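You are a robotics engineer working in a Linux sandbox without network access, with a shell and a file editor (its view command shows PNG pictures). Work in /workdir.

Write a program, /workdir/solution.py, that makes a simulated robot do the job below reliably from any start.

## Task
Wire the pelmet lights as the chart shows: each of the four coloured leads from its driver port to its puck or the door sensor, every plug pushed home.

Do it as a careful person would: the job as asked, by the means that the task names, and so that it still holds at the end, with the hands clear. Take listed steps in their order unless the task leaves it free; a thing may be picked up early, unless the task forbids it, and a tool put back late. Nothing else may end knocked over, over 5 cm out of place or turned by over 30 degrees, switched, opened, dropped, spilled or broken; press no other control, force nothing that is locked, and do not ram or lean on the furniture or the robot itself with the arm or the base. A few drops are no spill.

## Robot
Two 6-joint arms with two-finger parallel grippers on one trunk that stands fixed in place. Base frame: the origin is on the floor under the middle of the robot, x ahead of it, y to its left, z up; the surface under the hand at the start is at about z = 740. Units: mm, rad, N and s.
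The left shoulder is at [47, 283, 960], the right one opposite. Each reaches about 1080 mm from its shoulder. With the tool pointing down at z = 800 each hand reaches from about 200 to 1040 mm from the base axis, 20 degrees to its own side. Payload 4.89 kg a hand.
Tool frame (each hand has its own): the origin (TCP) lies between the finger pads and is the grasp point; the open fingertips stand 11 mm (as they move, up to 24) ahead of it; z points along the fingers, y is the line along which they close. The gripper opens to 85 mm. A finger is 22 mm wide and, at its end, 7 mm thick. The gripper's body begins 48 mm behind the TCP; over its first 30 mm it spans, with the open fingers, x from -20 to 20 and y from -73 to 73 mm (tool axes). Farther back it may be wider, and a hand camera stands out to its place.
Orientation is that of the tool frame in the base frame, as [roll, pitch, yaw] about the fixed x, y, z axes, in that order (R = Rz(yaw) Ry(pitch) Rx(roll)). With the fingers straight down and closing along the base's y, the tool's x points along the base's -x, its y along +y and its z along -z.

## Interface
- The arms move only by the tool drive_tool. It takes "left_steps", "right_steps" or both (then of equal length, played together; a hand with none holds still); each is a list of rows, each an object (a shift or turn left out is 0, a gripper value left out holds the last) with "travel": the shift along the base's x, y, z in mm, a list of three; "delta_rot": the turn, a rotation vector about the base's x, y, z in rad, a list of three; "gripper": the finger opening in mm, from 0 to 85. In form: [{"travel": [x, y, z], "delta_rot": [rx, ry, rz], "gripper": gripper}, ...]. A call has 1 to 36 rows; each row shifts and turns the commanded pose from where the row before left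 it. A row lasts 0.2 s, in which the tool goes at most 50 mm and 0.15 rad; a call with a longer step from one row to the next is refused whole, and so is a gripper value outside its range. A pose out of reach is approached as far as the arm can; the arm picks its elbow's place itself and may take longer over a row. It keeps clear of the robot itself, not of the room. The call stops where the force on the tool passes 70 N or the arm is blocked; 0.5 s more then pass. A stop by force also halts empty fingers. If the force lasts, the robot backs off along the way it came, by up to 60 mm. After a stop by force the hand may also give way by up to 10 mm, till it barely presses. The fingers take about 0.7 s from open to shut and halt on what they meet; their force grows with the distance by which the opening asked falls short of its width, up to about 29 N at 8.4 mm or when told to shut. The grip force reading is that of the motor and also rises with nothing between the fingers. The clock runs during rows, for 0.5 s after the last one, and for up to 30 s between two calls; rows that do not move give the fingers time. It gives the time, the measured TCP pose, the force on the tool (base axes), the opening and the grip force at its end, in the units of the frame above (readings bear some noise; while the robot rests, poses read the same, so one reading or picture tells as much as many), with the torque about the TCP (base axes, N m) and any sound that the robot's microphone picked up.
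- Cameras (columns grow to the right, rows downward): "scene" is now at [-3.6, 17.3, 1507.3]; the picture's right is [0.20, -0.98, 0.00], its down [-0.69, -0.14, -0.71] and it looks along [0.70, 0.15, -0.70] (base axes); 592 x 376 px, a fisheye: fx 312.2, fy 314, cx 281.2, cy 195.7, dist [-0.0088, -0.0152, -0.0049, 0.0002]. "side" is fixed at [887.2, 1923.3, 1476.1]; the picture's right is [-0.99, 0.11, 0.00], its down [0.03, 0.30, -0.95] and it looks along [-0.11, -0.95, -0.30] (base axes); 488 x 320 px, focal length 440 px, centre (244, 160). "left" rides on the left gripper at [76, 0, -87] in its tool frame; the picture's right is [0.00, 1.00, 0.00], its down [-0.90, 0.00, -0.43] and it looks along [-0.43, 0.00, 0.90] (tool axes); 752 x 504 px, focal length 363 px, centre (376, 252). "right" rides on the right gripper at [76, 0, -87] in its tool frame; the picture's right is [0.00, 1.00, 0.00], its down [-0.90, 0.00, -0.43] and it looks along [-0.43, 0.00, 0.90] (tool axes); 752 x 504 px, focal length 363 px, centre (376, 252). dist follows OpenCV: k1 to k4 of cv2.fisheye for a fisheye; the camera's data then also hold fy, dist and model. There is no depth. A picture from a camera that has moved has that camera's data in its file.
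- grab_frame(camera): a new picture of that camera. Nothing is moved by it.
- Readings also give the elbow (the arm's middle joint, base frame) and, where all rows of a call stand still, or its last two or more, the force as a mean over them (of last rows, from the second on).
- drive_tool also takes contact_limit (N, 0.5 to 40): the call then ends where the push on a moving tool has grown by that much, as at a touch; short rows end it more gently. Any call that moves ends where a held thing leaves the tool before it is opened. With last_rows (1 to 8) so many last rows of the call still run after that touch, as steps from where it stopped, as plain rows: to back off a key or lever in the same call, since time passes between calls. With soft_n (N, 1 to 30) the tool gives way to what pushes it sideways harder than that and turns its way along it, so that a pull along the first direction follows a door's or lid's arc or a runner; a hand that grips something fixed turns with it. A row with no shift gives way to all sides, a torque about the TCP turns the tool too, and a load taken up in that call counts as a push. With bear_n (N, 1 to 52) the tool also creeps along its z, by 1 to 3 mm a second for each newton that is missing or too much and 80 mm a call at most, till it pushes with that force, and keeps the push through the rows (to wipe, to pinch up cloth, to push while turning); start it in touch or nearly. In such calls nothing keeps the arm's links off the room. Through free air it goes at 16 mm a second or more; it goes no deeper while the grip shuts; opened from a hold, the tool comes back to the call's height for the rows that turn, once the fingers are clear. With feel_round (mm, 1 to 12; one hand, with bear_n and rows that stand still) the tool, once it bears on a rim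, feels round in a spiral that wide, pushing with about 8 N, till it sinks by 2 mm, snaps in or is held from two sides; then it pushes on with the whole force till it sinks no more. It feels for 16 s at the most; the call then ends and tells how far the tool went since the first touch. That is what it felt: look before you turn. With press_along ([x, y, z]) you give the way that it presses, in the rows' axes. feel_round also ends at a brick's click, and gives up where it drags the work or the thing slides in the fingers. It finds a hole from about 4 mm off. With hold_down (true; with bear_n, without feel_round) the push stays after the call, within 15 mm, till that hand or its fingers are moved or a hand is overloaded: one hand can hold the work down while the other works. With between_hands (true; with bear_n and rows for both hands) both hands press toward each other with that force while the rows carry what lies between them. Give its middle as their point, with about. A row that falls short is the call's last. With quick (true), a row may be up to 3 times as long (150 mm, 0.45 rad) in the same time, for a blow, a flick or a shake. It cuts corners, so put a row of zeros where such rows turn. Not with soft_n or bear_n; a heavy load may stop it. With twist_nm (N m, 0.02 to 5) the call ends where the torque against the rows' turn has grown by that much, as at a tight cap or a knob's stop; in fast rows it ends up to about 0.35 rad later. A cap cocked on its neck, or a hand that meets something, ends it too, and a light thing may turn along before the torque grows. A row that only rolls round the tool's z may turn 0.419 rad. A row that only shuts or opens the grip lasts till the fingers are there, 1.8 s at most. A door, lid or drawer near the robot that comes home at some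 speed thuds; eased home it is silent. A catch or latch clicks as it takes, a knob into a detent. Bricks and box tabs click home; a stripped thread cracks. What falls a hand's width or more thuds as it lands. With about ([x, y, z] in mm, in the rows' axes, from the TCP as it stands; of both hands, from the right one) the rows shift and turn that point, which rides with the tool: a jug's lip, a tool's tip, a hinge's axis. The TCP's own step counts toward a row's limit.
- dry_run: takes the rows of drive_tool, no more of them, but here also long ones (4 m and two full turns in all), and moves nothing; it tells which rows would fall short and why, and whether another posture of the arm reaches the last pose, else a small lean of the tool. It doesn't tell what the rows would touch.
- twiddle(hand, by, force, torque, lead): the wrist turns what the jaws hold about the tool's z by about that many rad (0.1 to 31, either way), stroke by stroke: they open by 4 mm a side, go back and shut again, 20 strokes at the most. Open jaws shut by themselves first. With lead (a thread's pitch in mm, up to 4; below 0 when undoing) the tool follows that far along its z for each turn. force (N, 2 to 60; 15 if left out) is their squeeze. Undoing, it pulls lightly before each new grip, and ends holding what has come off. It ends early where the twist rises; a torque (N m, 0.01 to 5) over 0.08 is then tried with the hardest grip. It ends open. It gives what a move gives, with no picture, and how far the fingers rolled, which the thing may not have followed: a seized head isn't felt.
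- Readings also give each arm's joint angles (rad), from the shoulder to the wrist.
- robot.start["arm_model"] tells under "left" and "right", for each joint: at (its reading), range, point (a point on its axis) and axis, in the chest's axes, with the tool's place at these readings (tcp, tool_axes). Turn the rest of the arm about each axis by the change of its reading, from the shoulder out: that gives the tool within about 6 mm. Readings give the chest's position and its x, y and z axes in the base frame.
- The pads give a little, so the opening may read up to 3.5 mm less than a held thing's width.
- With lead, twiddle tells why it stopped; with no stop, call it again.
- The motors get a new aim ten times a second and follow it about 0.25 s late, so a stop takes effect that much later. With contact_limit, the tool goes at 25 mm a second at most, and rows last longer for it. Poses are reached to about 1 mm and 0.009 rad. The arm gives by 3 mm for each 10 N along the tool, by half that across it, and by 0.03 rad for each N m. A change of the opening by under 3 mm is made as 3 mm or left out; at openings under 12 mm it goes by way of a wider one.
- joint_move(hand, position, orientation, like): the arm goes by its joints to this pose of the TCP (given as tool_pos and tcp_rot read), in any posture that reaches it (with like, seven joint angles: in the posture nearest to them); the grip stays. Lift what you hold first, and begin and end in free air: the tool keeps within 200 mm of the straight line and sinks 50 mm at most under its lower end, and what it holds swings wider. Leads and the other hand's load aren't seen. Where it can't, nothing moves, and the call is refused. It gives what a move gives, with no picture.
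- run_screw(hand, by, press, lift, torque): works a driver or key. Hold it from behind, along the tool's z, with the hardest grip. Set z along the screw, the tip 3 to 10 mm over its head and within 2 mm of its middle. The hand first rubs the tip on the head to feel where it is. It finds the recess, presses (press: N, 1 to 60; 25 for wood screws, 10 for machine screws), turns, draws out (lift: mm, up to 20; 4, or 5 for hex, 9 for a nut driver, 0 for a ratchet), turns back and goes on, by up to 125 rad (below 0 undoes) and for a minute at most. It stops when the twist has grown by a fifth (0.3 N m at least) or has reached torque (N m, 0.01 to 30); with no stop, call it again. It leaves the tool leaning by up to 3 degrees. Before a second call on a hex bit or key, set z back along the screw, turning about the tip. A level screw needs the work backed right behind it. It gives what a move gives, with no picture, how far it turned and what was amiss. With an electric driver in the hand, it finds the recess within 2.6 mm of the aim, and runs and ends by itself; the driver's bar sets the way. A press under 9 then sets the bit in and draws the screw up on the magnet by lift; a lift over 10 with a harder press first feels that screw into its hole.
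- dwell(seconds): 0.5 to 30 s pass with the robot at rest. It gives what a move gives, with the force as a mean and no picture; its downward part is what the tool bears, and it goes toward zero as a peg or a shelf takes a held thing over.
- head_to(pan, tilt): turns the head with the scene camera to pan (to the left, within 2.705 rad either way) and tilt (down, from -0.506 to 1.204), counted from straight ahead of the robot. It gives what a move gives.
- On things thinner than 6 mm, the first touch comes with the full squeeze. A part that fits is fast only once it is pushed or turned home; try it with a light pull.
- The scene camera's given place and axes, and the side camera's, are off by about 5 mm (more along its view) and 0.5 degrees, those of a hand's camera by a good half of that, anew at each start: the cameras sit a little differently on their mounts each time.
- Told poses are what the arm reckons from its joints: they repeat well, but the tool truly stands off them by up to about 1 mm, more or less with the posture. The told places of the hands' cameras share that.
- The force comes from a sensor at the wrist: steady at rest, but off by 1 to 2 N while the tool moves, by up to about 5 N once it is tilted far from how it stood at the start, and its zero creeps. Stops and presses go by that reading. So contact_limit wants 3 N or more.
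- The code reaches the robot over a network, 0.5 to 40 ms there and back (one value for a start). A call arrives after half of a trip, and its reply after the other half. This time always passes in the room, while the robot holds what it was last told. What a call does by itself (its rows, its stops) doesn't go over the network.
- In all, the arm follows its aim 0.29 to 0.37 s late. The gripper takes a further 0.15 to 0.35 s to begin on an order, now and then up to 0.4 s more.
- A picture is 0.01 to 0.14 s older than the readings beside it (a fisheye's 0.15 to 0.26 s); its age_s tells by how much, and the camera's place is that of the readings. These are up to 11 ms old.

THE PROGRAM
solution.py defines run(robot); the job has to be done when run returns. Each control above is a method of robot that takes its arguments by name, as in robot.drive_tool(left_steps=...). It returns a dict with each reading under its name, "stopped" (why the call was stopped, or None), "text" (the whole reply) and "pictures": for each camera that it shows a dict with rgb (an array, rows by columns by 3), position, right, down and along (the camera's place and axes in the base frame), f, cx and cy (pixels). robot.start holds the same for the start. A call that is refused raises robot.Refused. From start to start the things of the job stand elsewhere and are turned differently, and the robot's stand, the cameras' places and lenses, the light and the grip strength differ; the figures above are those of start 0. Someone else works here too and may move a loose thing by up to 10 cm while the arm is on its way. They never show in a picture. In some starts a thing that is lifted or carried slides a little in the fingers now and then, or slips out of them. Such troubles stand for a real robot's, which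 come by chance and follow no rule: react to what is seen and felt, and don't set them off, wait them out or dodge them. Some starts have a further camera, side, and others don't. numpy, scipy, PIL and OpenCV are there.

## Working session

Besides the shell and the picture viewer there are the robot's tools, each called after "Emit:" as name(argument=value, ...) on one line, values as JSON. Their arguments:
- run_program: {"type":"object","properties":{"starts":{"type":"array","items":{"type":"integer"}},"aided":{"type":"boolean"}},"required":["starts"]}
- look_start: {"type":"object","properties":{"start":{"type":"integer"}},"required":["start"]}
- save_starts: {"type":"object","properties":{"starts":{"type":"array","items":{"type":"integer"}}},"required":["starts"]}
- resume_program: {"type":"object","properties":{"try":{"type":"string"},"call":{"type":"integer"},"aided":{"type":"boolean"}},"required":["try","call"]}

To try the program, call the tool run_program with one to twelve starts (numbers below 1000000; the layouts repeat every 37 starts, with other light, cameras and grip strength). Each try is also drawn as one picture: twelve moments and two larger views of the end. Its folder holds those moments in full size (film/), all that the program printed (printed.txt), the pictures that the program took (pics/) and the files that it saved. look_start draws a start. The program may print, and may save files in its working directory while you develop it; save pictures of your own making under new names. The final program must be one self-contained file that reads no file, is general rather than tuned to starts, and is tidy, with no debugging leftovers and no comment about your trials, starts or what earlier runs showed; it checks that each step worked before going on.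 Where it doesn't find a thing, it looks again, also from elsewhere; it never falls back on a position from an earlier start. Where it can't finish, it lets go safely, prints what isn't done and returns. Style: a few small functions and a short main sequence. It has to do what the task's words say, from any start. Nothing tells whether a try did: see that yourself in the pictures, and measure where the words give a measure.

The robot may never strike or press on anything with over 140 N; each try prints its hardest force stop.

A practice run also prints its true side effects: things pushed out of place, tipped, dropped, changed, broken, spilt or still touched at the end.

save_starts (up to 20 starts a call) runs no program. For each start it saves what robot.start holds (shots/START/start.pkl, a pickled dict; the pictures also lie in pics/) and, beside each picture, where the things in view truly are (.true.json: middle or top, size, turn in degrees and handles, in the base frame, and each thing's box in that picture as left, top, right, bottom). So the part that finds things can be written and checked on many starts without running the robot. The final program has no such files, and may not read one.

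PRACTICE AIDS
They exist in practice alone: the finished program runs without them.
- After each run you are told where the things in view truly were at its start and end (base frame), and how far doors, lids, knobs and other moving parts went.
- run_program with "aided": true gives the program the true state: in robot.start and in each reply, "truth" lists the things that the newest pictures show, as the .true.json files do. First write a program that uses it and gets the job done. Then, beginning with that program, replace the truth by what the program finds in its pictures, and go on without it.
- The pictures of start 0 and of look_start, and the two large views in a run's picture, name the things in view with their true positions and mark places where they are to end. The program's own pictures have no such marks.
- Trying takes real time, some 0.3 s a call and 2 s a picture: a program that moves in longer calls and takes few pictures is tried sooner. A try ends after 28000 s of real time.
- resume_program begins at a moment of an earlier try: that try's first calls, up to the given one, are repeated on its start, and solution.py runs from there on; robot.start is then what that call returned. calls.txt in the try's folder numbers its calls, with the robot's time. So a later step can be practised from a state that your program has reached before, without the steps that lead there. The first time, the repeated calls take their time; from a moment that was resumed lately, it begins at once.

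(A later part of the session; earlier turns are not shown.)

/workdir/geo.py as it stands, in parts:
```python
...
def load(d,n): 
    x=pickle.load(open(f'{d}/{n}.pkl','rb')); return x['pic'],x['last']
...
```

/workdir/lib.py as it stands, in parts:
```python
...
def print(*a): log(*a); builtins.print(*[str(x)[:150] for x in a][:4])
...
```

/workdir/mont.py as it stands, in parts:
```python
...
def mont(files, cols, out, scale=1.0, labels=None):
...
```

```bash
cd /workdir; cat runs/016_start0/log.txt; echo; cat runs/016_start72/log.txt
```

```text
T72 [red(-79.7,-120.3,6.5 az110 p0 m0.96) red(40.2,-430.5,6.5 az292 p-0 m0.95) blue(-130.3,-101.4,6.5 az84 p0 m0.95) blue(-165.4,-431.3,6.5 az264 p-0 m0.94) black(-133.3,35.9,6.5 az277 p-0 m0.93) black(-178.1,363.8,6.5 az98 p-0 m0.87) green(-63.5,58.0,6.5 az273 p-0 m0.86) green(-80.9,389.1,6.5 az92 p-0 m0.84)]
JOB black puck 3 first 338
close right black(-133.0,34.2,4.4 az278 p-0 m0.93) crowd 0 room 2.02 [552.13 734.19]
grip 12.50 [-0.   0.3 -0.7] [0.  2.1 2.4]
slide -1.25 0.71 12.50
peck 0 0 5.68 [0.3 1.2 9.2]
push 0.18 [ 0.8  0.6 19.5] snap
seat puck 3 0.00 0.82
T134 [red(-79.7,-119.8,6.5 az110 p0 m0.96) red(40.8,-431.1,6.5 az292 p-0 m0.95) blue(-165.5,-431.3,6.5 az264 p-0 m0.94) blue(-130.5,-101.0,6.5 az84 p-0 m0.94) black(-93.4,43.2,6.5 az134 p-0 m0.87) green(-63.2,58.0,6.5 az273 p-0 m0.87) green(-81.0,389.0,6.5 az92 p-0 m0.82)]
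JOB black port 3 second -23
close right black(-94.4,41.4,6.7 az135 p3 m0.88) crowd 2 room 2.02 [902.30 747.38]
grip 12.00 [ 0.5 -0.2 -1.1] [ 0.8 -2.9 -0.9]
slide 1.50 0.73 12.00
peck 0 0 6.83 [-0.1  1.4 10.6]
push 0.43 [ 0.7  2.2 18.4] snap
seat port 3 0.75 0.87
T191 [red(-80.0,-120.5,6.5 az110 p-0 m0.98) blue(-130.5,-101.6,6.5 az84 p-0 m0.94) blue(-165.4,-431.3,6.5 az263 p0 m0.94) red(39.9,-430.1,6.5 az292 p-0 m0.93) green(-63.3,57.7,6.5 az273 p-0 m0.86) green(-80.8,388.7,6.5 az92 p-0 m0.84)]
JOB green port 2 first 173
close left green(-62.7,57.1,7.3 az273 p2 m0.84) crowd 0 room 2.02 [622.31 818.96]
grip 12.50 [-0.4  0.2  0.2] [ 1.9 -0.6  3. ]
slide -0.75 0.62 12.50
peck 0 0 6.78 [1.  0.7 5.2]
push 0.78 [-0.2  2.1 10.9] snap
seat port 2 -0.25 0.74
T248 [red(-79.6,-120.3,6.5 az110 p-0 m0.98) blue(-165.4,-431.2,6.5 az264 p-0 m0.95) red(40.6,-430.7,6.5 az292 p-0 m0.95) blue(-130.4,-101.4,6.5 az84 p0 m0.95) green(-82.2,223.2,10.0 az138 p-7 m0.86)]
JOB green puck 2 second -31
close left green(-82.1,222.7,8.7 az139 p-8 m0.82) crowd 0 room 2.02 [822.90 842.63]
pinch [-82.1 222.7  25. ] 138.82 0.00
lay green(-100.0,225.0,6.5 az90 p0 m0.00) 5.10
grip 12.00 [ 0.3  0.4 -0.2] [ 0.3 -0.3  0.7]
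T291 [red(-79.7,-120.1,6.5 az110 p0 m0.98) blue(-165.4,-431.3,6.5 az264 p-0 m0.95) blue(-130.4,-101.1,6.5 az84 p0 m0.94) red(40.7,-430.9,6.5 az291 p-0 m0.93) green(-98.9,222.0,9.8 az144 p-0 m0.84)]
JOB green puck 2 second -51
close left green(-99.0,221.9,7.7 az144 p-3 m0.80) crowd 0 room 2.02 [813.16 846.52]
pinch [-99.  221.9  25. ] 144.26 0.00
lay green(-100.0,225.0,6.5 az90 p0 m0.00) 3.52
grip 12.50 [-0.3  0.3  0.3] [0.4 0.3 0.2]
T335 [red(-79.6,-119.6,6.5 az110 p0 m0.98) blue(-130.4,-100.6,6.5 az84 p-0 m0.95) blue(-165.5,-431.3,6.5 az264 p-0 m0.95) red(40.9,-430.8,6.5 az292 p0 m0.94) green(-72.1,236.3,6.5 az135 p-0 m0.84)]
JOB green puck 2 second -26
close left green(-72.1,236.3,8.4 az134 p-7 m0.86) crowd 0 room 2.02 [819.75 840.52]
pinch [-72.1 236.3  25. ] 134.06 0.00
lay green(-100.0,240.0,6.5 az90 p0 m0.00) 6.19
grip 12.00 [-0.1 -0.2 -0.3] [0.4 0.  0.5]
T379 [red(-79.7,-120.5,6.5 az110 p-0 m0.98) blue(-165.4,-431.5,6.5 az264 p-0 m0.94) blue(-130.3,-101.5,6.5 az84 p0 m0.94) red(40.4,-430.6,6.5 az292 p-0 m0.93) green(-80.0,241.5,9.2 az132 p-2 m0.85)]
JOB green puck 2 second -24
close left green(-79.6,240.8,8.8 az134 p-1 m0.82) crowd 0 room 2.02 [810.48 834.93]
pinch [-79.6 240.8  25. ] 133.76 0.00
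lay green(-100.0,240.0,6.5 az90 p0 m0.00) 5.42
grip 12.50 [0.1 0.6 0. ] [0.4 0.1 0.2]
T421 [red(-79.7,-120.2,6.5 az110 p0 m0.97) blue(-165.4,-431.1,6.5 az264 p0 m0.95) blue(-130.5,-101.6,6.5 az84 p0 m0.94) red(40.9,-431.0,6.5 az292 p-0 m0.93) green(-97.7,237.8,6.5 az134 p-0 m0.87)]
JOB green puck 2 second -25
close left green(-97.6,236.8,8.7 az135 p-1 m0.84) crowd 0 room 2.02 [797.99 822.50]
grip 12.50 [ 0.2 -0.7  0.2] [ 0.8 -1.   2.1]
slide 0.75 0.59 12.50
peck 0 0 5.78 [ 1.3 -2.6  3.9]
push -0.02 [ 0.3 -2.  13.4] snap
seat puck 2 0.25 0.72
T472 [red(-79.8,-120.1,6.5 az110 p0 m0.96) red(40.4,-430.4,6.5 az292 p0 m0.95) blue(-130.5,-101.6,6.5 az84 p0 m0.95) blue(-165.5,-431.2,6.5 az264 p-0 m0.95)]
JOB blue puck 1 first 516
close right blue(-131.4,-101.9,6.8 az84 p3 m0.88) crowd 0 room 2.02 [886.86 502.63]
grip 12.50 [0.  0.7 0. ] [ 2.6 -1.8  0.3]
slide 0.50 0.52 12.50
peck 0 0 6.13 [0.9 0.6 8.2]
push 0.03 [-0.2  1.4 14.7] snap
seat puck 1 0.00 0.72
T531 [red(-79.8,-120.6,6.5 az110 p-0 m0.98) red(40.1,-430.0,6.5 az292 p-0 m0.93) blue(-78.8,62.8,12.2 az235 p-6 m0.88)]
JOB blue port 1 second 76
close left blue(-79.5,63.3,10.8 az231 p-15 m0.87) crowd 0 room 8.01 [721.62 831.66]
grip 12.50 [-0.2 -0.1 -0.1] [0.8 0.  3.7]
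slide -1.50 0.53 12.50
peck 0 0 6.73 [0.2 0.4 6.3]
push 1.23 [-0.7  2.  14.2] snap
seat port 1 0.00 0.70
T583 [red(-79.5,-120.4,6.5 az110 p0 m0.96) red(40.4,-430.2,6.5 az292 p-0 m0.94)]
JOB red door port first 175
close right red(-80.7,-120.2,8.4 az110 p0 m0.97) crowd 0 room -32.60 [992.24 645.40]
pinch [ -80.7 -120.2   25. ] 110.09 0.00
lay red(-100.0,-100.2,6.5 az90 p0 m0.00) 6.57
grip 12.50 [0.3 0.1 0.1] [1.4 0.3 0.4]
T624 [red(-100.2,-100.5,6.5 az95 p0 m0.98) red(15.0,-403.9,6.5 az293 p-0 m0.96)]
JOB red door port first 148
close right red(-101.3,-100.1,8.3 az94 p-0 m0.89) crowd 0 room 2.02 [931.55 568.42]
grip 12.50 [-0.2  0.1  0. ] [ 2.6 -2.3  1. ]
slide 0.25 0.70 12.50
peck 0 0 9.68 [0.7 3.  7.7]
push -0.22 [-0.7  3.3 17.9] snap
seat door port 0.00 0.81
T681 [red(-70.4,-296.7,9.8 az235 p-18 m0.97)]
JOB red door sensor second 45
close right red(-70.2,-296.5,10.0 az234 p-16 m0.97) crowd 0 room 7.32 [911.63 678.81]
grip 12.00 [ 0.1 -0.3  0. ] [ 0.1  0.5 -0.1]
slide -1.75 0.68 12.00
peck 0 0 9.78 [-0.1  4.2  7.9]
push -0.22 [ 2.9  4.2 18.8] snap
seat door sensor -0.25 0.79
filled 8 missing set()

T71 [green(-30.4,90.6,6.0 az282 p0 m0.95) red(-66.2,-45.3,6.0 az90 p0 m0.94) red(-68.3,-377.8,6.0 az270 p0 m0.94) black(-93.0,39.4,6.0 az259 p-0 m0.93) black(-27.3,365.9,6.0 az78 p0 m0.90) green(-95.9,416.8,6.0 az101 p-0 m0.90) blue(-114.3,-122.2,6.0 az91 p0 m0.86) blue(-105.1,-454.7,6.0 az272 p-0 m0.80)]
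JOB black puck 3 first 340
close left black(-93.9,39.5,6.9 az258 p1 m0.88) crowd 0 room 1.50 [595.51 788.04]
grip 12.50 [-0.3 -0.2  0.4] [ 1.1 -1.3  1.6]
slide -0.75 0.50 12.50
peck 0 0 6.55 [-2.6 -1.4  7.1]
push 1.25 [-6.3  0.6 17. ] snap
seat puck 3 -0.75 0.84
T136 [red(-69.1,-376.3,6.0 az270 p0 m0.95) green(-160.9,210.2,6.0 az85 p0 m0.95) red(-66.8,-46.1,6.0 az89 p-0 m0.93) green(-35.1,-69.0,6.0 az300 p-0 m0.93) blue(-114.7,-122.6,6.0 az92 p-0 m0.84) blue(-105.5,-453.9,6.0 az272 p-0 m0.82) black(-141.8,55.9,9.8 az119 p1 m0.81)]
JOB black port 3 second 19
close right black(-141.3,53.7,8.2 az122 p-7 m0.52) crowd 158 room 1.50 [806.32 612.24]
pinch [-81.3  -5.1  46.9] 147.41 88.06
lay black(-115.0,5.0,6.0 az90 p0 m0.00) 9.23
grip 2.90 [ 0.2 -0.3  0.2] [-0.4 -0.1  0.2]
T185 [red(-66.2,-45.5,6.0 az89 p0 m0.96) green(-168.5,223.5,6.0 az96 p0 m0.96) red(-68.9,-376.4,6.0 az270 p-0 m0.94) black(-134.0,20.4,6.0 az148 p-0 m0.93) green(-35.8,-70.4,6.0 az299 p0 m0.89) blue(-105.5,-453.6,6.0 az272 p-0 m0.84) blue(-114.6,-122.3,6.0 az92 p0 m0.84)]
JOB black port 3 second -59
close right black(-132.7,20.3,6.1 az148 p2 m0.78) crowd 0 room 1.50 [846.78 700.90]
grip 12.00 [-0.2 -0.2  0.3] [2.2 1.  1.1]
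slide 0.00 0.45 12.00
peck 0 0 5.90 [-3.2 -3.8  6.2]
push 0.20 [-7.3 -5.6 16. ] snap
seat port 3 0.25 0.83
T242 [green(-168.6,223.4,6.0 az96 p0 m0.96) green(-35.5,-71.5,6.0 az299 p-0 m0.95) red(-66.1,-45.8,6.0 az90 p0 m0.95) red(-68.6,-377.4,6.0 az270 p0 m0.93) blue(-114.6,-122.1,6.0 az92 p0 m0.84) blue(-105.3,-454.8,6.0 az272 p-0 m0.82)]
JOB green puck 2 first 46
close left green(-168.7,223.8,7.0 az96 p-0 m0.94) crowd 0 room 1.50 [614.72 583.32]
grip 12.50 [ 0.2 -0.1  0.2] [-1.5  2.3 -1.4]
slide -1.75 0.55 12.50
peck 0 0 5.05 [-2.7  1.3  7.5]
push 0.05 [-3.6  1.8 19.4] snap
seat puck 2 1.00 0.77
T297 [red(-68.9,-376.9,6.0 az270 p0 m0.97) red(-67.2,-44.6,6.0 az91 p-0 m0.93) green(-40.4,-41.2,11.4 az241 p-21 m0.91) blue(-114.6,-122.5,6.0 az91 p-0 m0.85) blue(-105.6,-454.6,6.0 az272 p-0 m0.83)]
JOB green port 2 second 12
close right green(-40.1,-43.4,10.6 az239 p-19 m0.92) crowd 2 room -9.69 [738.12 739.61]
pinch [24.  21.2 72.6] 217.72 102.64
lay green(-100.0,-5.0,6.0 az270 p-0 m0.00) 10.00
grip 2.90 [-0.2  0.   0.5] [-0.2 -0.2  0.5]
T338 [red(-69.3,-376.2,6.0 az270 p0 m0.97) red(-67.0,-44.2,6.0 az91 p0 m0.96) green(-127.5,0.8,6.0 az210 p-0 m0.92) blue(-114.9,-122.7,6.0 az92 p0 m0.83) blue(-105.7,-453.0,6.0 az272 p-0 m0.81)]
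JOB green port 2 second -52
close left green(-128.1,1.1,8.6 az209 p0 m0.88) crowd 0 room 4.03 [750.70 794.98]
grip 12.50 [ 0.   0.3 -0.4] [ 2.  -0.7  0.2]
slide -0.50 0.49 12.50
peck 0 0 8.60 [-4.8  2.4 12.7]
peck 2 0 8.90 [-3.1  1.5 13.1]
peck -2 0 9.10 [-2.8  1.6 13. ]
peck 4 0 8.90 [-3.1  2.4 12.7]
peck -4 0 9.00 [-3.2  2.  12.3]
peck 1 1.80 6.70 [-1.8 -1.7  8.6]
push 4.50 [-3.6 -1.7 22.2] 
collar 36 3.30 6.50 [-3.6  0.5 53.6] 
seat port 2 4.75 0.92
T436 [red(-66.9,-44.8,6.0 az91 p0 m0.96) red(-68.3,-377.6,6.0 az270 p-0 m0.94) blue(-114.4,-122.2,6.0 az92 p0 m0.83) blue(-105.1,-455.5,6.0 az272 p-0 m0.82)]
JOB blue puck 1 first 540
close right blue(-114.2,-122.1,6.5 az92 p1 m0.81) crowd 0 room 1.50 [904.18 494.35]
grip 12.50 [-0.4 -0.4 -0.4] [ 1.4 -0.1 -1.5]
slide -1.25 0.32 12.50
Setback: the plug no longer sits well in the fingers
T497 [red(-67.1,-44.8,6.0 az91 p0 m0.95) red(-69.1,-376.7,6.0 az270 p-0 m0.94) blue(-99.3,72.4,6.0 az280 p0 m0.92) blue(-106.4,401.1,6.0 az98 p-0 m0.91)]
JOB blue port 1 first 146
close left blue(-100.2,72.1,7.3 az280 p2 m0.91) crowd 0 room 1.50 [515.66 745.22]
grip 12.50 [ 0.2 -0.2  0.2] [ 0.8 -1.8  1.4]
slide 1.00 0.57 12.50
peck 0 0 6.80 [-5.8 -0.6  9. ]
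push 0.80 [-3.2 -1.1 18.5] snap
seat port 1 0.50 0.86
T554 [red(-66.6,-45.1,6.0 az91 p0 m0.96) red(-68.8,-376.9,6.0 az270 p0 m0.94) blue(-96.3,261.5,9.5 az164 p-11 m0.93)]
JOB blue puck 1 second -87
close left blue(-96.7,261.8,9.2 az164 p-12 m0.84) crowd 0 room 6.00 [705.19 855.57]
grip 12.50 [-0.3  0.2  0.4] [ 0.9  0.8 -0.8]
slide -3.00 0.38 12.50
Setback: the plug no longer sits well in the fingers
T602 [red(-66.7,-44.8,6.0 az91 p0 m0.96) red(-69.1,-376.8,6.0 az271 p0 m0.95) blue(-96.4,263.0,7.8 az168 p-17 m0.93)]
JOB blue puck 1 second -113
close left blue(-96.8,263.2,10.0 az169 p-18 m0.84) crowd 0 room 7.54 [675.30 846.95]
grip 12.00 [-0.  -0.1 -0.4] [ 0.9  0.7 -0.7]
slide -2.50 0.45 12.00
Setback: the plug no longer sits well in the fingers
T650 [red(-66.9,-45.2,6.0 az91 p0 m0.96) red(-68.8,-376.4,6.0 az270 p0 m0.95) blue(-95.0,263.9,11.4 az171 p-1 m0.85)]
JOB red door port first 121
close right red(-66.5,-44.8,6.4 az91 p2 m0.94) crowd 0 room 1.50 [872.07 552.18]
grip 12.50 [-0.4 -0.3  0.5] [ 1.5  0.1 -0.9]
slide -1.50 0.49 12.50
peck 0 0 9.50 [-5.1 -3.6  3.5]
push 0.20 [-4.8 -4.1 15. ] snap
seat door port 0.75 0.78
T706 [red(-83.5,-266.4,8.1 az228 p-18 m0.95) blue(-95.1,264.1,9.1 az169 p-18 m0.93)]
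JOB red door sensor second 51
close right red(-83.8,-265.8,10.2 az229 p-19 m0.94) crowd 0 room 7.87 [858.81 626.44]
grip 12.50 [ 0.1 -0.4  0.2] [0.  0.2 2.6]
slide 0.25 0.51 12.50
peck 0 0 12.75 [-6.3 -0.7 10.3]
peck 2 0 14.15 [-4.4 -0.6 11.9]
peck -2 0 9.85 [-0.4 -1.2  3.9]
push 0.25 [-3.9 -1.3 15.9] snap
seat door sensor -0.75 0.83
T766 [blue(-95.3,263.9,10.2 az169 p-17 m0.91)]
JOB blue puck 1 second -119
close left blue(-94.7,263.8,11.4 az169 p-20 m0.90) crowd 0 room 9.19 [665.06 842.83]
grip 12.50 [-0.1  0.2  0.2] [ 0.6  0.4 -0.5]
slide -1.00 0.47 12.50
peck 0 0 5.50 [-3.   0.6  6.6]
push -0.20 [-4.1 -0.9 17.4] snap
seat puck 1 0.00 0.78
filled 8 missing set()
```

View /workdir/runs/016_start0/film.png

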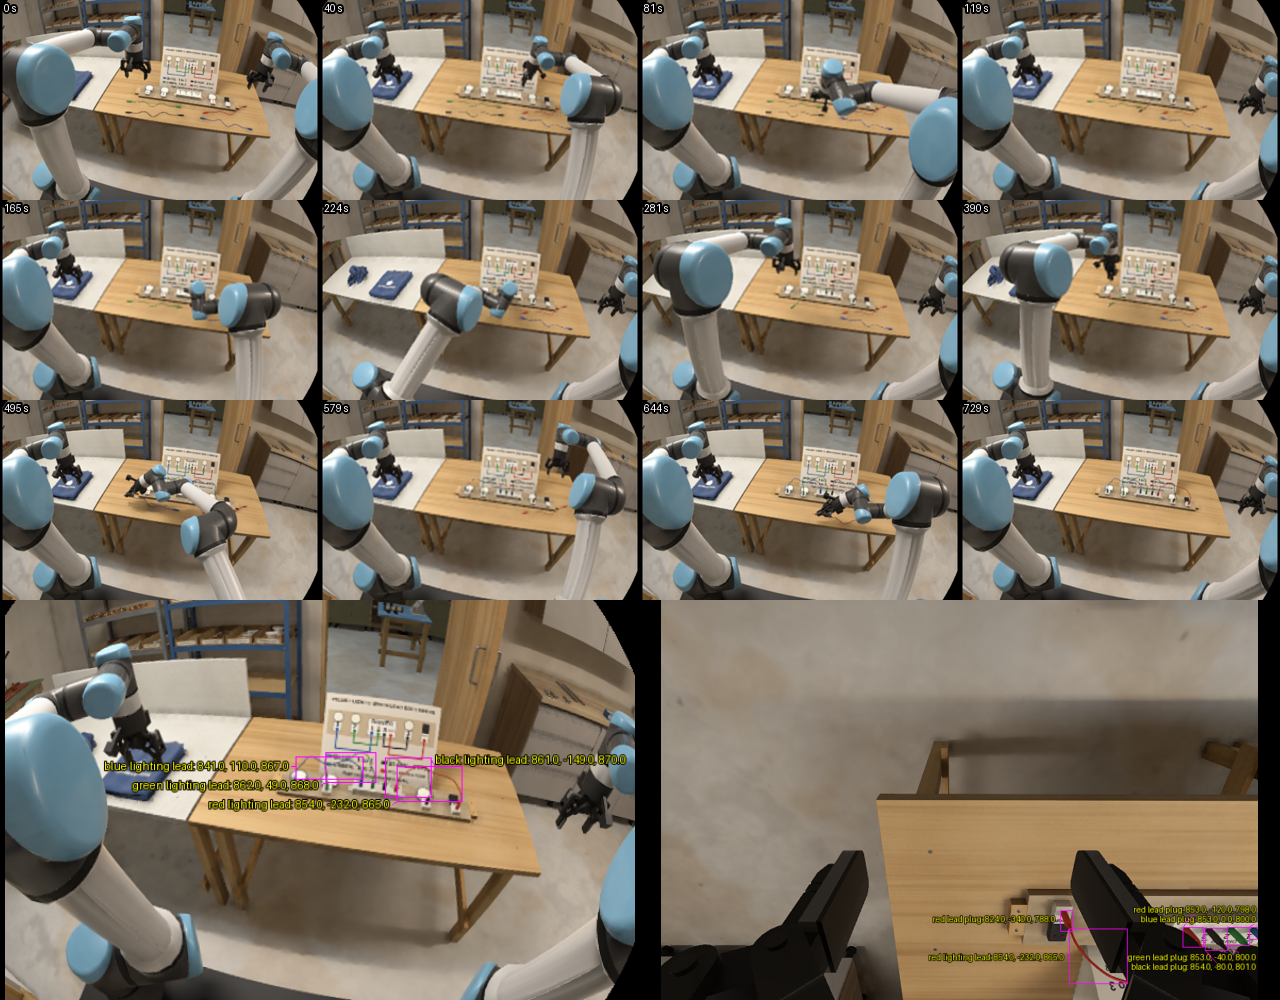

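```bash
cd /workdir; cut -c1-330 runs/016_start62/log.txt | awk 'NR<=70'; echo; echo ======; cut -c1-330 runs/016_start49/log.txt | awk 'NR<=75'
```

```text
T78 [red(-76.0,-393.1,5.6 az271 p0 m0.98) red(-74.7,-59.0,5.6 az90 p0 m0.98) blue(-40.1,-159.0,5.6 az84 p-0 m0.94) green(-90.1,18.4,5.6 az262 p-0 m0.94) blue(-92.6,-485.7,5.6 az262 p-0 m0.94) green(-42.2,346.3,5.6 az84 p-0 m0.93) black(-165.8,370.1,5.6 az110 p0 m0.92) black(-44.6,65.4,5.6 az287 p-0 m0.89)]
JOB black puck 3 first 345
close right black(-43.8,62.8,6.5 az289 p0 m0.91) crowd 0 room -1.33 [671.44 789.80]
pinch [-48.5  63.   31.1] 114.17 51.93
lay black(-130.0,-37.2,5.6 az270 p-0 m0.00) 20.82
grip 11.20 [0.7 0.1 0. ] [0.  0.5 0.8]
T129 [red(-74.2,-57.9,5.6 az90 p0 m0.99) red(-75.5,-393.7,5.6 az271 p0 m0.98) green(-89.9,-35.2,5.6 az287 p-0 m0.96) black(-132.0,-37.4,5.6 az270 p-0 m0.95) blue(-39.4,-158.9,5.6 az84 p0 m0.95) green(-78.3,285.4,5.6 az65 p-0 m0.94) blue(-92.2,-486.7,5.6 az263 p-0 m0.94) black(-133.5,298.3,5.6 az93 p0 m0.93)]
JOB black puck 3 first 273
close right black(-131.7,-36.3,5.6 az271 p0 m0.87) crowd 0 room 1.11 [676.12 717.55]
grip 12.50 [ 0.2 -0.1  0.7] [1.2 1.2 1.5]
slide -1.25 0.71 12.50
peck 0 0 5.17 [-1.   2.   4.8]
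push -1.43 [-2.7  1.8 11.4] snap
seat puck 3 -1.00 0.85
T196 [red(-75.7,-393.6,5.6 az271 p-0 m0.99) red(-73.9,-58.3,5.6 az90 p-0 m0.98) blue(-39.7,-159.3,5.6 az84 p0 m0.95) green(-100.6,-140.8,5.6 az271 p0 m0.95) green(-75.7,191.6,5.6 az87 p-0 m0.93) blue(-92.5,-486.9,5.6 az262 p-0 m0.93) black(-90.2,42.9,1.9 az101 p-20 m0.74) green(-97.4,58.0,3.0 az80 p-52 m0.60)]
JOB black port 3 second 47
close right black(-93.7,46.1,7.8 az112 p1 m0.61) crowd 238 room 1.11 [941.99 704.32]
pinch [-50.1 -12.6  24.9] 160.38 73.31
lay black(-130.0,-10.0,5.6 az90 p0 m0.00) 12.75
grip 2.90 [-0.2  0.4  0.2] [ 0.3 -0.1  0.3]
T249 [red(-75.7,-393.4,5.6 az271 p0 m0.99) black(-166.5,-64.9,5.6 az179 p0 m0.95) blue(-39.9,-159.0,5.6 az84 p0 m0.95) green(-100.2,-133.1,5.6 az265 p0 m0.94) green(-78.1,190.8,5.6 az84 p0 m0.93) blue(-92.4,-486.3,5.6 az262 p-0 m0.93) red(-75.9,-64.1,10.5 az283 p-43 m0.88)]
JOB black port 3 second -143
close right black(-165.8,-63.9,8.0 az179 p1 m0.91) crowd 0 room 1.11 [944.31 788.82]
grip 12.50 [0.1 0.2 0.4] [ 0.  -2.9  0.2]
slide 3.75 0.76 12.50
peck 0 0 4.87 [-1.6  1.3  5.5]
push 1.77 [-1.4  2.5 16.6] 
collar 16 4.50 7.20 [-2.4  1.5 18.1] snap
seat port 3 1.25 0.96
T318 [red(-75.7,-393.3,5.6 az271 p-0 m0.99) red(-73.9,-58.1,5.6 az89 p0 m0.99) blue(-39.6,-158.9,5.6 az84 p0 m0.95) green(-100.2,-132.9,5.6 az265 p0 m0.94) green(-78.0,190.6,5.6 az84 p0 m0.93) blue(-92.4,-486.1,5.6 az262 p-0 m0.93)]
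JOB green puck 2 first 107
close right green(-78.4,191.2,7.8 az84 p0 m0.89) crowd 0 room 1.11 [782.32 677.71]
grip 12.50 [ 0.1 -0.4  0. ] [-1.2 -2.1 -2. ]
slide 3.50 0.66 12.50
peck 0 0 5.12 [-1.1  1.9  4.1]
push 1.52 [-1.6  0.9 15.8] 
collar 16 4.40 7.70 [-1.7  2.8 16.8] snap
seat puck 2 0.25 0.90
T387 [red(-74.3,-58.7,5.6 az90 p-0 m0.99) red(-76.0,-392.6,5.6 az271 p-0 m0.99) green(-97.9,-49.6,5.6 az226 p-0 m0.95) blue(-40.1,-159.4,5.6 az84 p0 m0.94) blue(-92.6,-485.8,5.6 az262 p-0 m0.93)]
JOB green port 2 second -26
close right green(-97.9,-46.7,8.3 az226 p0 m0.90) crowd 196 room 3.76 [853.89 851.00]
pinch [-68.9 -17.9  24.1] 222.05 40.82
lay green(-100.0,-20.0,5.6 az270 p-0 m0.00) 5.93
grip 2.90 [0.7 0.2 0.4] [-0.4  0.   0.7]
T432 [red(-74.3,-58.0,5.6 az90 p0 m0.99) red(-76.0,-393.0,5.6 az271 p0 m0.98) green(-94.8,-45.5,5.6 az223 p-0 m0.95) blue(-40.1,-159.4,5.6 az84 p-0 m0.94) blue(-92.7,-485.4,5.6 az262 p-0 m0.93)]
JOB green port 2 second -36
close right green(-95.1,-44.0,8.2 az223 p0 m0.88) crowd 223 room 3.67 [865.73 858.46]
pinch [-65.8 -17.5  24.1] 220.16 39.54
lay green(-100.0,-20.0,5.6 az270 p-0 m0.00) 5.69
grip 2.90 [-0.3 -1.  -0.2] [-0.2  0.2  0.3]
T477 [red(-74.0,-59.0,5.6 az89 p0 m0.98) red(-76.0,-392.9,5.6 az272 p0 m0.98) green(-138.9,-8.5,5.6 az206 p0 m0.96) blue(-40.3,-159.6,5.6 az84 p0 m0.94) blue(-92.5,-486.1,5.6 az263 p-0 m0.93)]
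JOB green port 2 second -77
close right green(-138.4,-4.6,8.7 az206 p2 m0.88) crowd 0 room 3.98 [872.82 855.33]
pinch [-138.4   -4.6   24.1] 205.57 0.00
lay green(-115.0,-5.0,5.6 az270 p-0 m0.00) 6.38
grip 12.00 [ 0.1 -0.3  0.4] [-0.5 -0.1  1.2]
T522 [red(-73.7,-58.8,5.6 az88 p0 m0.98) red(-75.8,-393.3,5.6 az271 p0 m0.98) green(-115.5,-18.1,5.6 az207 p-0 m0.95) blue(-40.0,-159.4,5.6 az84 p0 m0.94) blue(-92.5,-485.7,5.6 az262 p-0 m0.93)]
JOB green port 2 second -85
close right green(-115.3,-15.2,9.2 az207 p0 m0.89) crowd 0 room 4.62 [887.92 864.55]
pinch [-115.3  -15.2   24.1] 207.40 0.00
lay green(-115.0,-20.0,5.6 az270 p-0 m0.00) 4.64
grip 12.50 [ 0.5 -0.3  0. ] [-0.3  0.4  1.1]
T566 [red(-75.6,-393.7,5.6 az271 p-0 m0.99) red(-73.4,-57.8,5.6 az89 p-0 m0.99) green(-113.1,-29.6,5.6 az214 p-0 m0.95) blue(-39.6,-158.9,5.6 az84 p0 m0.95) blue(-92.3,-486.8,5.6 az262 p-0 m0.93)]
JOB green port 2 second -59
close right green(-113.3,-26.6,9.1 az214 p-0 m0.88) crowd 0 room 4.61 [872.20 857.34]
pinch [-113.3  -26.6   24.1] 214.14 0.00
lay green(-100.0,-20.0,5.6 az270 p-0 m0.00) 4.69
grip 12.00 [ 0.1 -0.1 -0.1] [0.1 0.5 1. ]
T611 [red(-75.9,-392.7,5.6 az271 p0 m0.99) red(-73.6,-58.2,5.6 az89 p0 m0.98) blue(-39.7,-159.1,5.6 az84 p-0 m0.95) green(-97.6,-30.3,5.6 az215 p0 m0.94) blue(-92.5,-485.9,5.6 az262 p-0 m0.93)]
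JOB green port 2 second -55

======
T77 [red(-35.7,-368.1,6.5 az273 p-0 m0.98) red(-45.5,-37.0,6.5 az91 p0 m0.96) blue(-161.9,-142.7,6.5 az108 p-0 m0.95) blue(-59.7,-457.2,6.5 az288 p-0 m0.91) black(-108.6,43.4,6.5 az259 p-0 m0.91) green(-56.9,108.7,6.5 az272 p-0 m0.91) green(-75.6,440.9,6.5 az92 p-0 m0.88) black(-40.5,369.6,6.5 az81 p-0 m0.76)]
JOB black puck 3 first 344
close right black(-108.0,43.8,6.4 az259 p-0 m0.90) crowd 0 room 1.97 [673.83 853.79]
pinch [-108.    43.8   25. ] 258.57 0.00
lay black(-115.0,-16.2,6.5 az270 p-0 m0.00) 10.98
grip 12.10 [0.  0.4 0.1] [-0.1 -0.3  0.6]
T129 [red(-35.2,-368.7,6.5 az272 p-0 m0.98) blue(-162.0,-142.1,6.5 az107 p-0 m0.96) red(-45.1,-36.1,6.5 az91 p-0 m0.96) blue(-59.3,-458.3,6.5 az288 p-0 m0.92) black(-115.9,-16.8,6.5 az268 p-0 m0.91) green(-56.9,108.1,6.5 az272 p-0 m0.90) green(-75.5,441.1,6.5 az92 p-0 m0.88) black(-48.4,310.8,6.5 az74 p-0 m0.74)]
JOB black puck 3 first 285
close right black(-115.3,-16.6,6.0 az268 p0 m0.91) crowd 0 room 1.97 [662.44 782.54]
grip 12.40 [-0.3  0.6  0. ] [-0.4 -0.9  1.1]
slide -0.25 0.68 12.40
peck 0 0 6.73 [3.1 0.9 6.1]
push 0.03 [ 0.5  0.1 15.1] snap
seat puck 3 0.75 0.86
T195 [red(-35.4,-368.5,6.5 az273 p0 m0.97) green(-179.5,207.2,6.5 az71 p-0 m0.96) blue(-161.9,-142.3,6.5 az108 p0 m0.95) green(-45.6,-12.7,6.5 az0 p-0 m0.94) blue(-59.5,-457.9,6.5 az288 p-0 m0.92) red(-33.0,-42.2,6.5 az83 p0 m0.87) black(-153.0,29.9,9.3 az131 p4 m0.83)]
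JOB black port 3 second 3
close right black(-152.2,29.9,11.4 az140 p-15 m0.83) crowd 0 room 8.68 [834.31 716.91]
grip 12.40 [ 0.3  0.4 -0.5] [0.7 0.3 0.9]
slide 1.75 0.73 12.40
peck 0 0 5.73 [0.8 0.6 5.4]
push 2.73 [ 0.   0.3 17. ] 
collar 12 4.20 6.80 [ 0.   0.8 15.3] snap
seat port 3 0.00 0.97
T263 [red(-35.3,-368.8,6.5 az272 p0 m0.97) red(-33.2,-42.3,6.5 az82 p0 m0.95) blue(-162.1,-142.7,6.5 az108 p0 m0.95) green(-179.7,206.8,6.5 az71 p0 m0.95) green(-45.5,-11.3,6.5 az2 p-0 m0.93) blue(-59.6,-458.0,6.5 az288 p-0 m0.93)]
JOB blue puck 1 first 543
close right blue(-162.0,-142.6,7.6 az108 p2 m0.90) crowd 0 room 1.97 [984.90 604.95]
pinch [-162.  -142.6   25. ] 107.74 0.00
lay blue(-115.0,137.4,6.5 az90 p0 m0.00) 33.23
grip 12.40 [1.  0.1 0.3] [-0.6  0.   1.4]
T308 [red(-35.7,-368.5,6.5 az273 p0 m0.98) green(-179.6,207.2,6.5 az71 p0 m0.95) blue(-100.3,-193.5,6.5 az275 p0 m0.93) red(-33.5,-43.2,6.5 az82 p0 m0.93) green(-45.7,-11.9,6.5 az2 p0 m0.93) blue(-115.3,136.0,6.5 az90 p0 m0.91)]
JOB blue puck 1 first 278
close left blue(-114.7,136.9,6.1 az90 p1 m0.93) crowd 0 room 1.97 [775.27 656.74]
grip 12.40 [0.1 0.2 0.4] [ 2.  -1.7 -1.3]
slide -0.50 0.50 12.40
peck 0 0 6.48 [ 1.5 -3.3  9.1]
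push 0.68 [ 2.8 -3.  16.4] snap
seat puck 1 0.25 0.78
T366 [red(-35.3,-368.5,6.5 az272 p0 m0.98) blue(-148.9,84.8,7.3 az217 p-18 m0.96) red(-33.3,-42.7,6.5 az83 p0 m0.94) green(-55.0,24.8,8.4 az324 p-17 m0.93)]
JOB blue port 1 second 19
close left blue(-147.7,86.3,9.7 az214 p-10 m0.90) crowd 20 room 6.25 [751.22 864.45]
pinch [-115.8  107.    30.8] 210.27 38.66
lay blue(-100.0,105.0,6.5 az270 p-0 m0.00) 8.17
grip 2.50 [ 0.1 -0.6  0.4] [-0.3  0.4  0.1]
T411 [red(-35.1,-368.8,6.5 az272 p0 m0.98) blue(-80.7,26.1,11.9 az243 p-2 m0.94) red(-33.0,-41.8,6.5 az82 p0 m0.92) green(-51.4,28.9,6.5 az322 p-0 m0.80)]
JOB blue port 1 second 65
close left blue(-81.6,25.8,11.0 az240 p-17 m0.95) crowd 124 room 8.37 [759.05 835.73]
pinch [-82.3  23.2  25. ] 233.39 18.49
lay blue(-100.0,105.0,6.5 az270 p-0 m0.00) 11.54
grip 12.10 [ 0.3  0.1 -0.2] [-1.3  0.6  0.6]
T455 [red(-35.2,-368.4,6.5 az272 p-0 m0.98) blue(-101.3,95.3,8.7 az211 p10 m0.94) green(-52.4,29.5,8.0 az327 p-16 m0.93) red(-33.0,-42.2,6.5 az82 p0 m0.90)]
JOB blue port 1 second 7
close left blue(-102.2,96.4,7.5 az200 p0 m0.87) crowd 0 room 1.97 [858.94 949.10]
pinch [-102.2   96.4   25. ] 199.56 0.00
lay blue(-100.0,105.0,6.5 az270 p-0 m0.00) 3.80
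grip 12.10 [-0.2 -0.8  0.4] [-0.5 -0.2  0.8]
T499 [red(-34.9,-368.5,6.5 az273 p0 m0.98) green(-51.6,29.2,6.8 az327 p-19 m0.93) blue(-111.7,84.7,6.5 az210 p-0 m0.93) red(-32.9,-42.2,6.5 az83 p0 m0.92)]
JOB blue port 1 second -6
close left blue(-110.3,86.5,6.6 az209 p1 m0.80) crowd 9 room 1.97 [829.36 940.58]
pinch [-107.1   88.    25. ] 210.75 3.68
lay blue(-100.0,105.0,6.5 az270 p-0 m0.00) 5.25
grip 12.10 [ 0.1 -0.1  0.1] [-0.4 -0.1  0.4]
T544 [red(-35.1,-368.7,6.5 az272 p0 m0.97) blue(-115.3,88.6,6.5 az208 p-0 m0.96) green(-110.0,72.5,6.5 az354 p-0 m0.96) red(-33.0,-42.1,6.5 az83 p0 m0.91)]
JOB blue port 1 second -11
close left blue(-113.5,91.0,6.5 az207 p3 m0.88) crowd 204 room 1.97 [830.91 939.80]
pinch [-78.4 108.3  25. ] 204.46 39.21
lay blue(-100.0,105.0,6.5 az270 p-0 m0.00) 4.90
grip 2.80 [-0.   0.4  0. ] [-0.8  0.2  1.1]
T589 [red(-35.3,-368.8,6.5 az273 p-0 m0.98) blue(-139.0,129.9,6.5 az197 p-0 m0.94) green(-111.1,75.3,10.6 az342 p-22 m0.92) red(-33.2,-42.1,6.5 az83 p0 m0.91)]
JOB blue port 1 second -28
close left blue(-137.9,129.9,6.2 az196 p2 m0.84) crowd 0 room 1.97 [821.85 933.06]
pinch [-137.9  129.9   25. ] 196.19 0.00
lay blue(-115.0,120.0,6.5 az270 p-0 m0.00) 6.35
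grip 12.10 [ 0.2  0.5 -0.1] [-0.5 -0.5  1.1]
T635 [red(-35.6,-368.3,6.5 az272 p-0 m0.98) red(-33.3,-42.6,6.5 az83 p0 m0.95) blue(-122.8,106.0,6.5 az202 p-0 m0.93) green(-111.0,75.4,10.8 az341 p-25 m0.93)]
JOB blue port 1 second -24
```

```bash
cd /workdir; cat t6.py | head -30; cat mont.py; ls runs/016_start72 | head -100 | tr '\n' ' '; python3 -c "
import pickle
s=pickle.load(open('shots/0/start.pkl','rb'))
print(s['arm_model']['left'])
"
```

```text
from lib import *
import glob
for f in sorted(glob.glob('runs/01[12]_start*/survey.pkl'))[:14]:
    d=pickle.load(open(f,'rb')); b=Board(d['board']); DBG['board']=b; st=int(f.split('start')[1].split('/')[0]); t0=time.time()
    class R: start=pickle.load(open(f'shots/{st%37}/start.pkl','rb'))
    arms=[Arm(R,'left'),Arm(R,'right')]; pairs=[]; plugs=[]
    for k,side in((0,1),(2,-1)):
        v=View(*d['views'][k]); wood=np.median(v.sample(v.rgb,grid(b.world((-110,270*side,0)),70,200,4)).reshape(-1,3),0)
        pairs.append([View(*d['views'][k+i],wood) for i in(0,1)])
        for c in WIRING: plugs+=find_plugs(pairs[-1],c,grid(b.world((-60,250*side,6)),190,350,1.0))
    plugs=[settled(p) for p in distinct(plugs) if is_loose(b,p)]
    print(st,len(plugs),b.origin)
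    for c in WIRING:
        job=max([Job(b,p,plugs) for p in plugs if p.colour==c],key=lambda j:j.pull); p=job.plug
        a=hand_for(arms,b,p,job.socket); vs=pairs[int(b.local(p.middle)[1]<0)]; cr=crowding(vs,b,c,grasp_pose(p),22)
        log('  ',p,job.socket,int(job.pull),a and a.name,cr,[b.local(q[0])[:2] for q in job.lane(b)[1:]])
        if (a is None or cr>3) and st in(0,40,50,62,72):
            arm=min(arms,key=lambda a:a.stretch((p.middle+20*UP,np.pi,0))[0])
            import lib; lib.take=lambda *a:1/0
            t0=time.time()
            try: lay_clear(arm,arms,b,job,vs,pairs)
            except ZeroDivisionError: log('  ok',arm.name,time.time()-t0)
import sys, cv2, numpy as np
def mont(files, cols, out, scale=1.0, labels=None):
    ims=[]
    for i,f in enumerate(files):
        im=cv2.imread(f) if isinstance(f,str) else f.copy()
        if scale!=1: im=cv2.resize(im,None,fx=scale,fy=scale,interpolation=cv2.INTER_AREA if scale<1 else cv2.INTER_CUBIC)
        if labels: cv2.putText(im,str(labels[i]),(5,18),0,0.6,(0,255,255),2)
        ims.append(im)
    h=max(i.shape[0] for i in ims); w=max(i.shape[1] for i in ims)
    rows=(len(ims)+cols-1)//cols
    M=np.zeros((rows*h,cols*w,3),np.uint8)
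    for k,im in enumerate(ims):
        r,c=divmod(k,cols); M[r*h:r*h+im.shape[0],c*w:c*w+im.shape[1]]=im
    cv2.imwrite(out,M)
calls.txt film film.png k001_survey.pkl k002_survey.pkl k003_close.pkl k006_held.pkl k007_seat.pkl k008_survey.pkl k009_survey.pkl k010_close.pkl k012_survey.pkl k013_survey.pkl k014_close.pkl k017_held.pkl k018_seat.pkl k019_survey.pkl k020_survey.pkl k021_close.pkl k024_held.pkl k025_seat.pkl k026_survey.pkl k027_survey.pkl k028_close.pkl k030_survey.pkl k031_survey.pkl k032_close.pkl k035_held.pkl k036_seat.pkl k037_survey.pkl k038_survey.pkl k039_close.pkl k042_held.pkl k043_survey.pkl k044_survey.pkl k045_close.pkl k048_held.pkl k049_seat.pkl k050_survey.pkl k051_survey.pkl k052_close.pkl k055_held.pkl k056_survey.pkl k057_survey.pkl k058_close.pkl k061_held.pkl k062_survey.pkl k063_survey.pkl k064_close.pkl k067_held.pkl k068_seat.pkl k069_survey.pkl k070_survey.pkl k071_close.pkl k074_held.pkl k075_seat.pkl k076_survey.pkl k077_survey.pkl k078_close.pkl k081_held.pkl k082_seat.pkl k083_final.pkl k084_final.pkl log.txt pics printed.txt s001_survey_0.jpg s001_survey_1.jpg s002_survey_0.jpg s002_survey_1.jpg s003_close_0.jpg s003_close_1.jpg s003_close_2.jpg s004_down_left.jpg s005_lane_scene.jpg s006_held_0.jpg s007_seat_0.jpg s008_survey_0.jpg s008_survey_1.jpg s009_survey_0.jpg s009_survey_1.jpg s010_close_0.jpg s010_close_1.jpg s010_close_2.jpg s011_down_right.jpg s012_survey_0.jpg s012_survey_1.jpg s013_survey_0.jpg s013_survey_1.jpg s014_close_0.jpg s014_close_1.jpg s014_close_2.jpg s015_down_right.jpg s016_lane_scene.jpg s017_held_0.jpg s018_seat_0.jpg s019_survey_0.jpg s019_survey_1.jpg s020_survey_0.jpg s020_survey_1.jpg {'at': [0.09774, 0.2618, 0.0, 1.54427, 1.80607, 1.5708, 0.09739], 'range': [[-2.96706, 2.96706], [-1.65806, 1.95477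], [0.0, 0.0], [0.03491, 2.86234], [-1.15192, 4.76475], [-2.96706, 2.96706], [-3.05433, 3.05433]], 'point': [[60.0, 420.0, 0.0], [46.5, 282.7, 0.0], [46.5, 282.7, 0.0], [168.8, 402.3, 410.5], [548.1, 365.1, 319.1], [535.7, 238.7, 319.1], [635.3, 228.9, 219.1]], 'axis': [[0.0, 0.0, -1.0], [0.0977, 0.9952, 0.0], [0.0, 0.0, 0.0], [0.0977, 0.9952, 0.0], [-0.0977, -0.9952, 0.0], [0.9952, -0.0977, 0.0], [0.0, 0.0001, 1.0]], 'slides': [False, False, False, False, False, False, False], 'tcp': [635.3, 228.9, 77.1], 'tool_axes': [[-1.0, 0.0004, 0.0], [0.0004, 1.0, -0.0001], [0.0, -0.0001, -1.0]]}
```

```bash
cd /workdir; ls runs/016_start72/*.jpg | sed -n '40,70p' | xargs -n1 basename | tr '\n' ' '; python3 -c "
from mont import *
import glob
d='runs/016_start72/'
fs=[d+'s032_close_0.jpg',glob.glob(d+'s033*')[0],d+'s035_held_0.jpg',d+'s036_seat_0.jpg',d+'s042_held_0.jpg',d+'s083_final_0.jpg']
mont(fs,2,'viz/a.png')"
```

```text
s024_held_0.jpg s025_seat_0.jpg s026_survey_0.jpg s026_survey_1.jpg s027_survey_0.jpg s027_survey_1.jpg s028_close_0.jpg s028_close_1.jpg s028_close_2.jpg s029_down_right.jpg s030_survey_0.jpg s030_survey_1.jpg s031_survey_0.jpg s031_survey_1.jpg s032_close_0.jpg s032_close_1.jpg s032_close_2.jpg s033_down_left.jpg s034_lane_scene.jpg s035_held_0.jpg s036_seat_0.jpg s037_survey_0.jpg s037_survey_1.jpg s038_survey_0.jpg s038_survey_1.jpg s039_close_0.jpg s039_close_1.jpg s039_close_2.jpg s040_down_right.jpg s041_lane_scene.jpg s042_held_0.jpg 
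```

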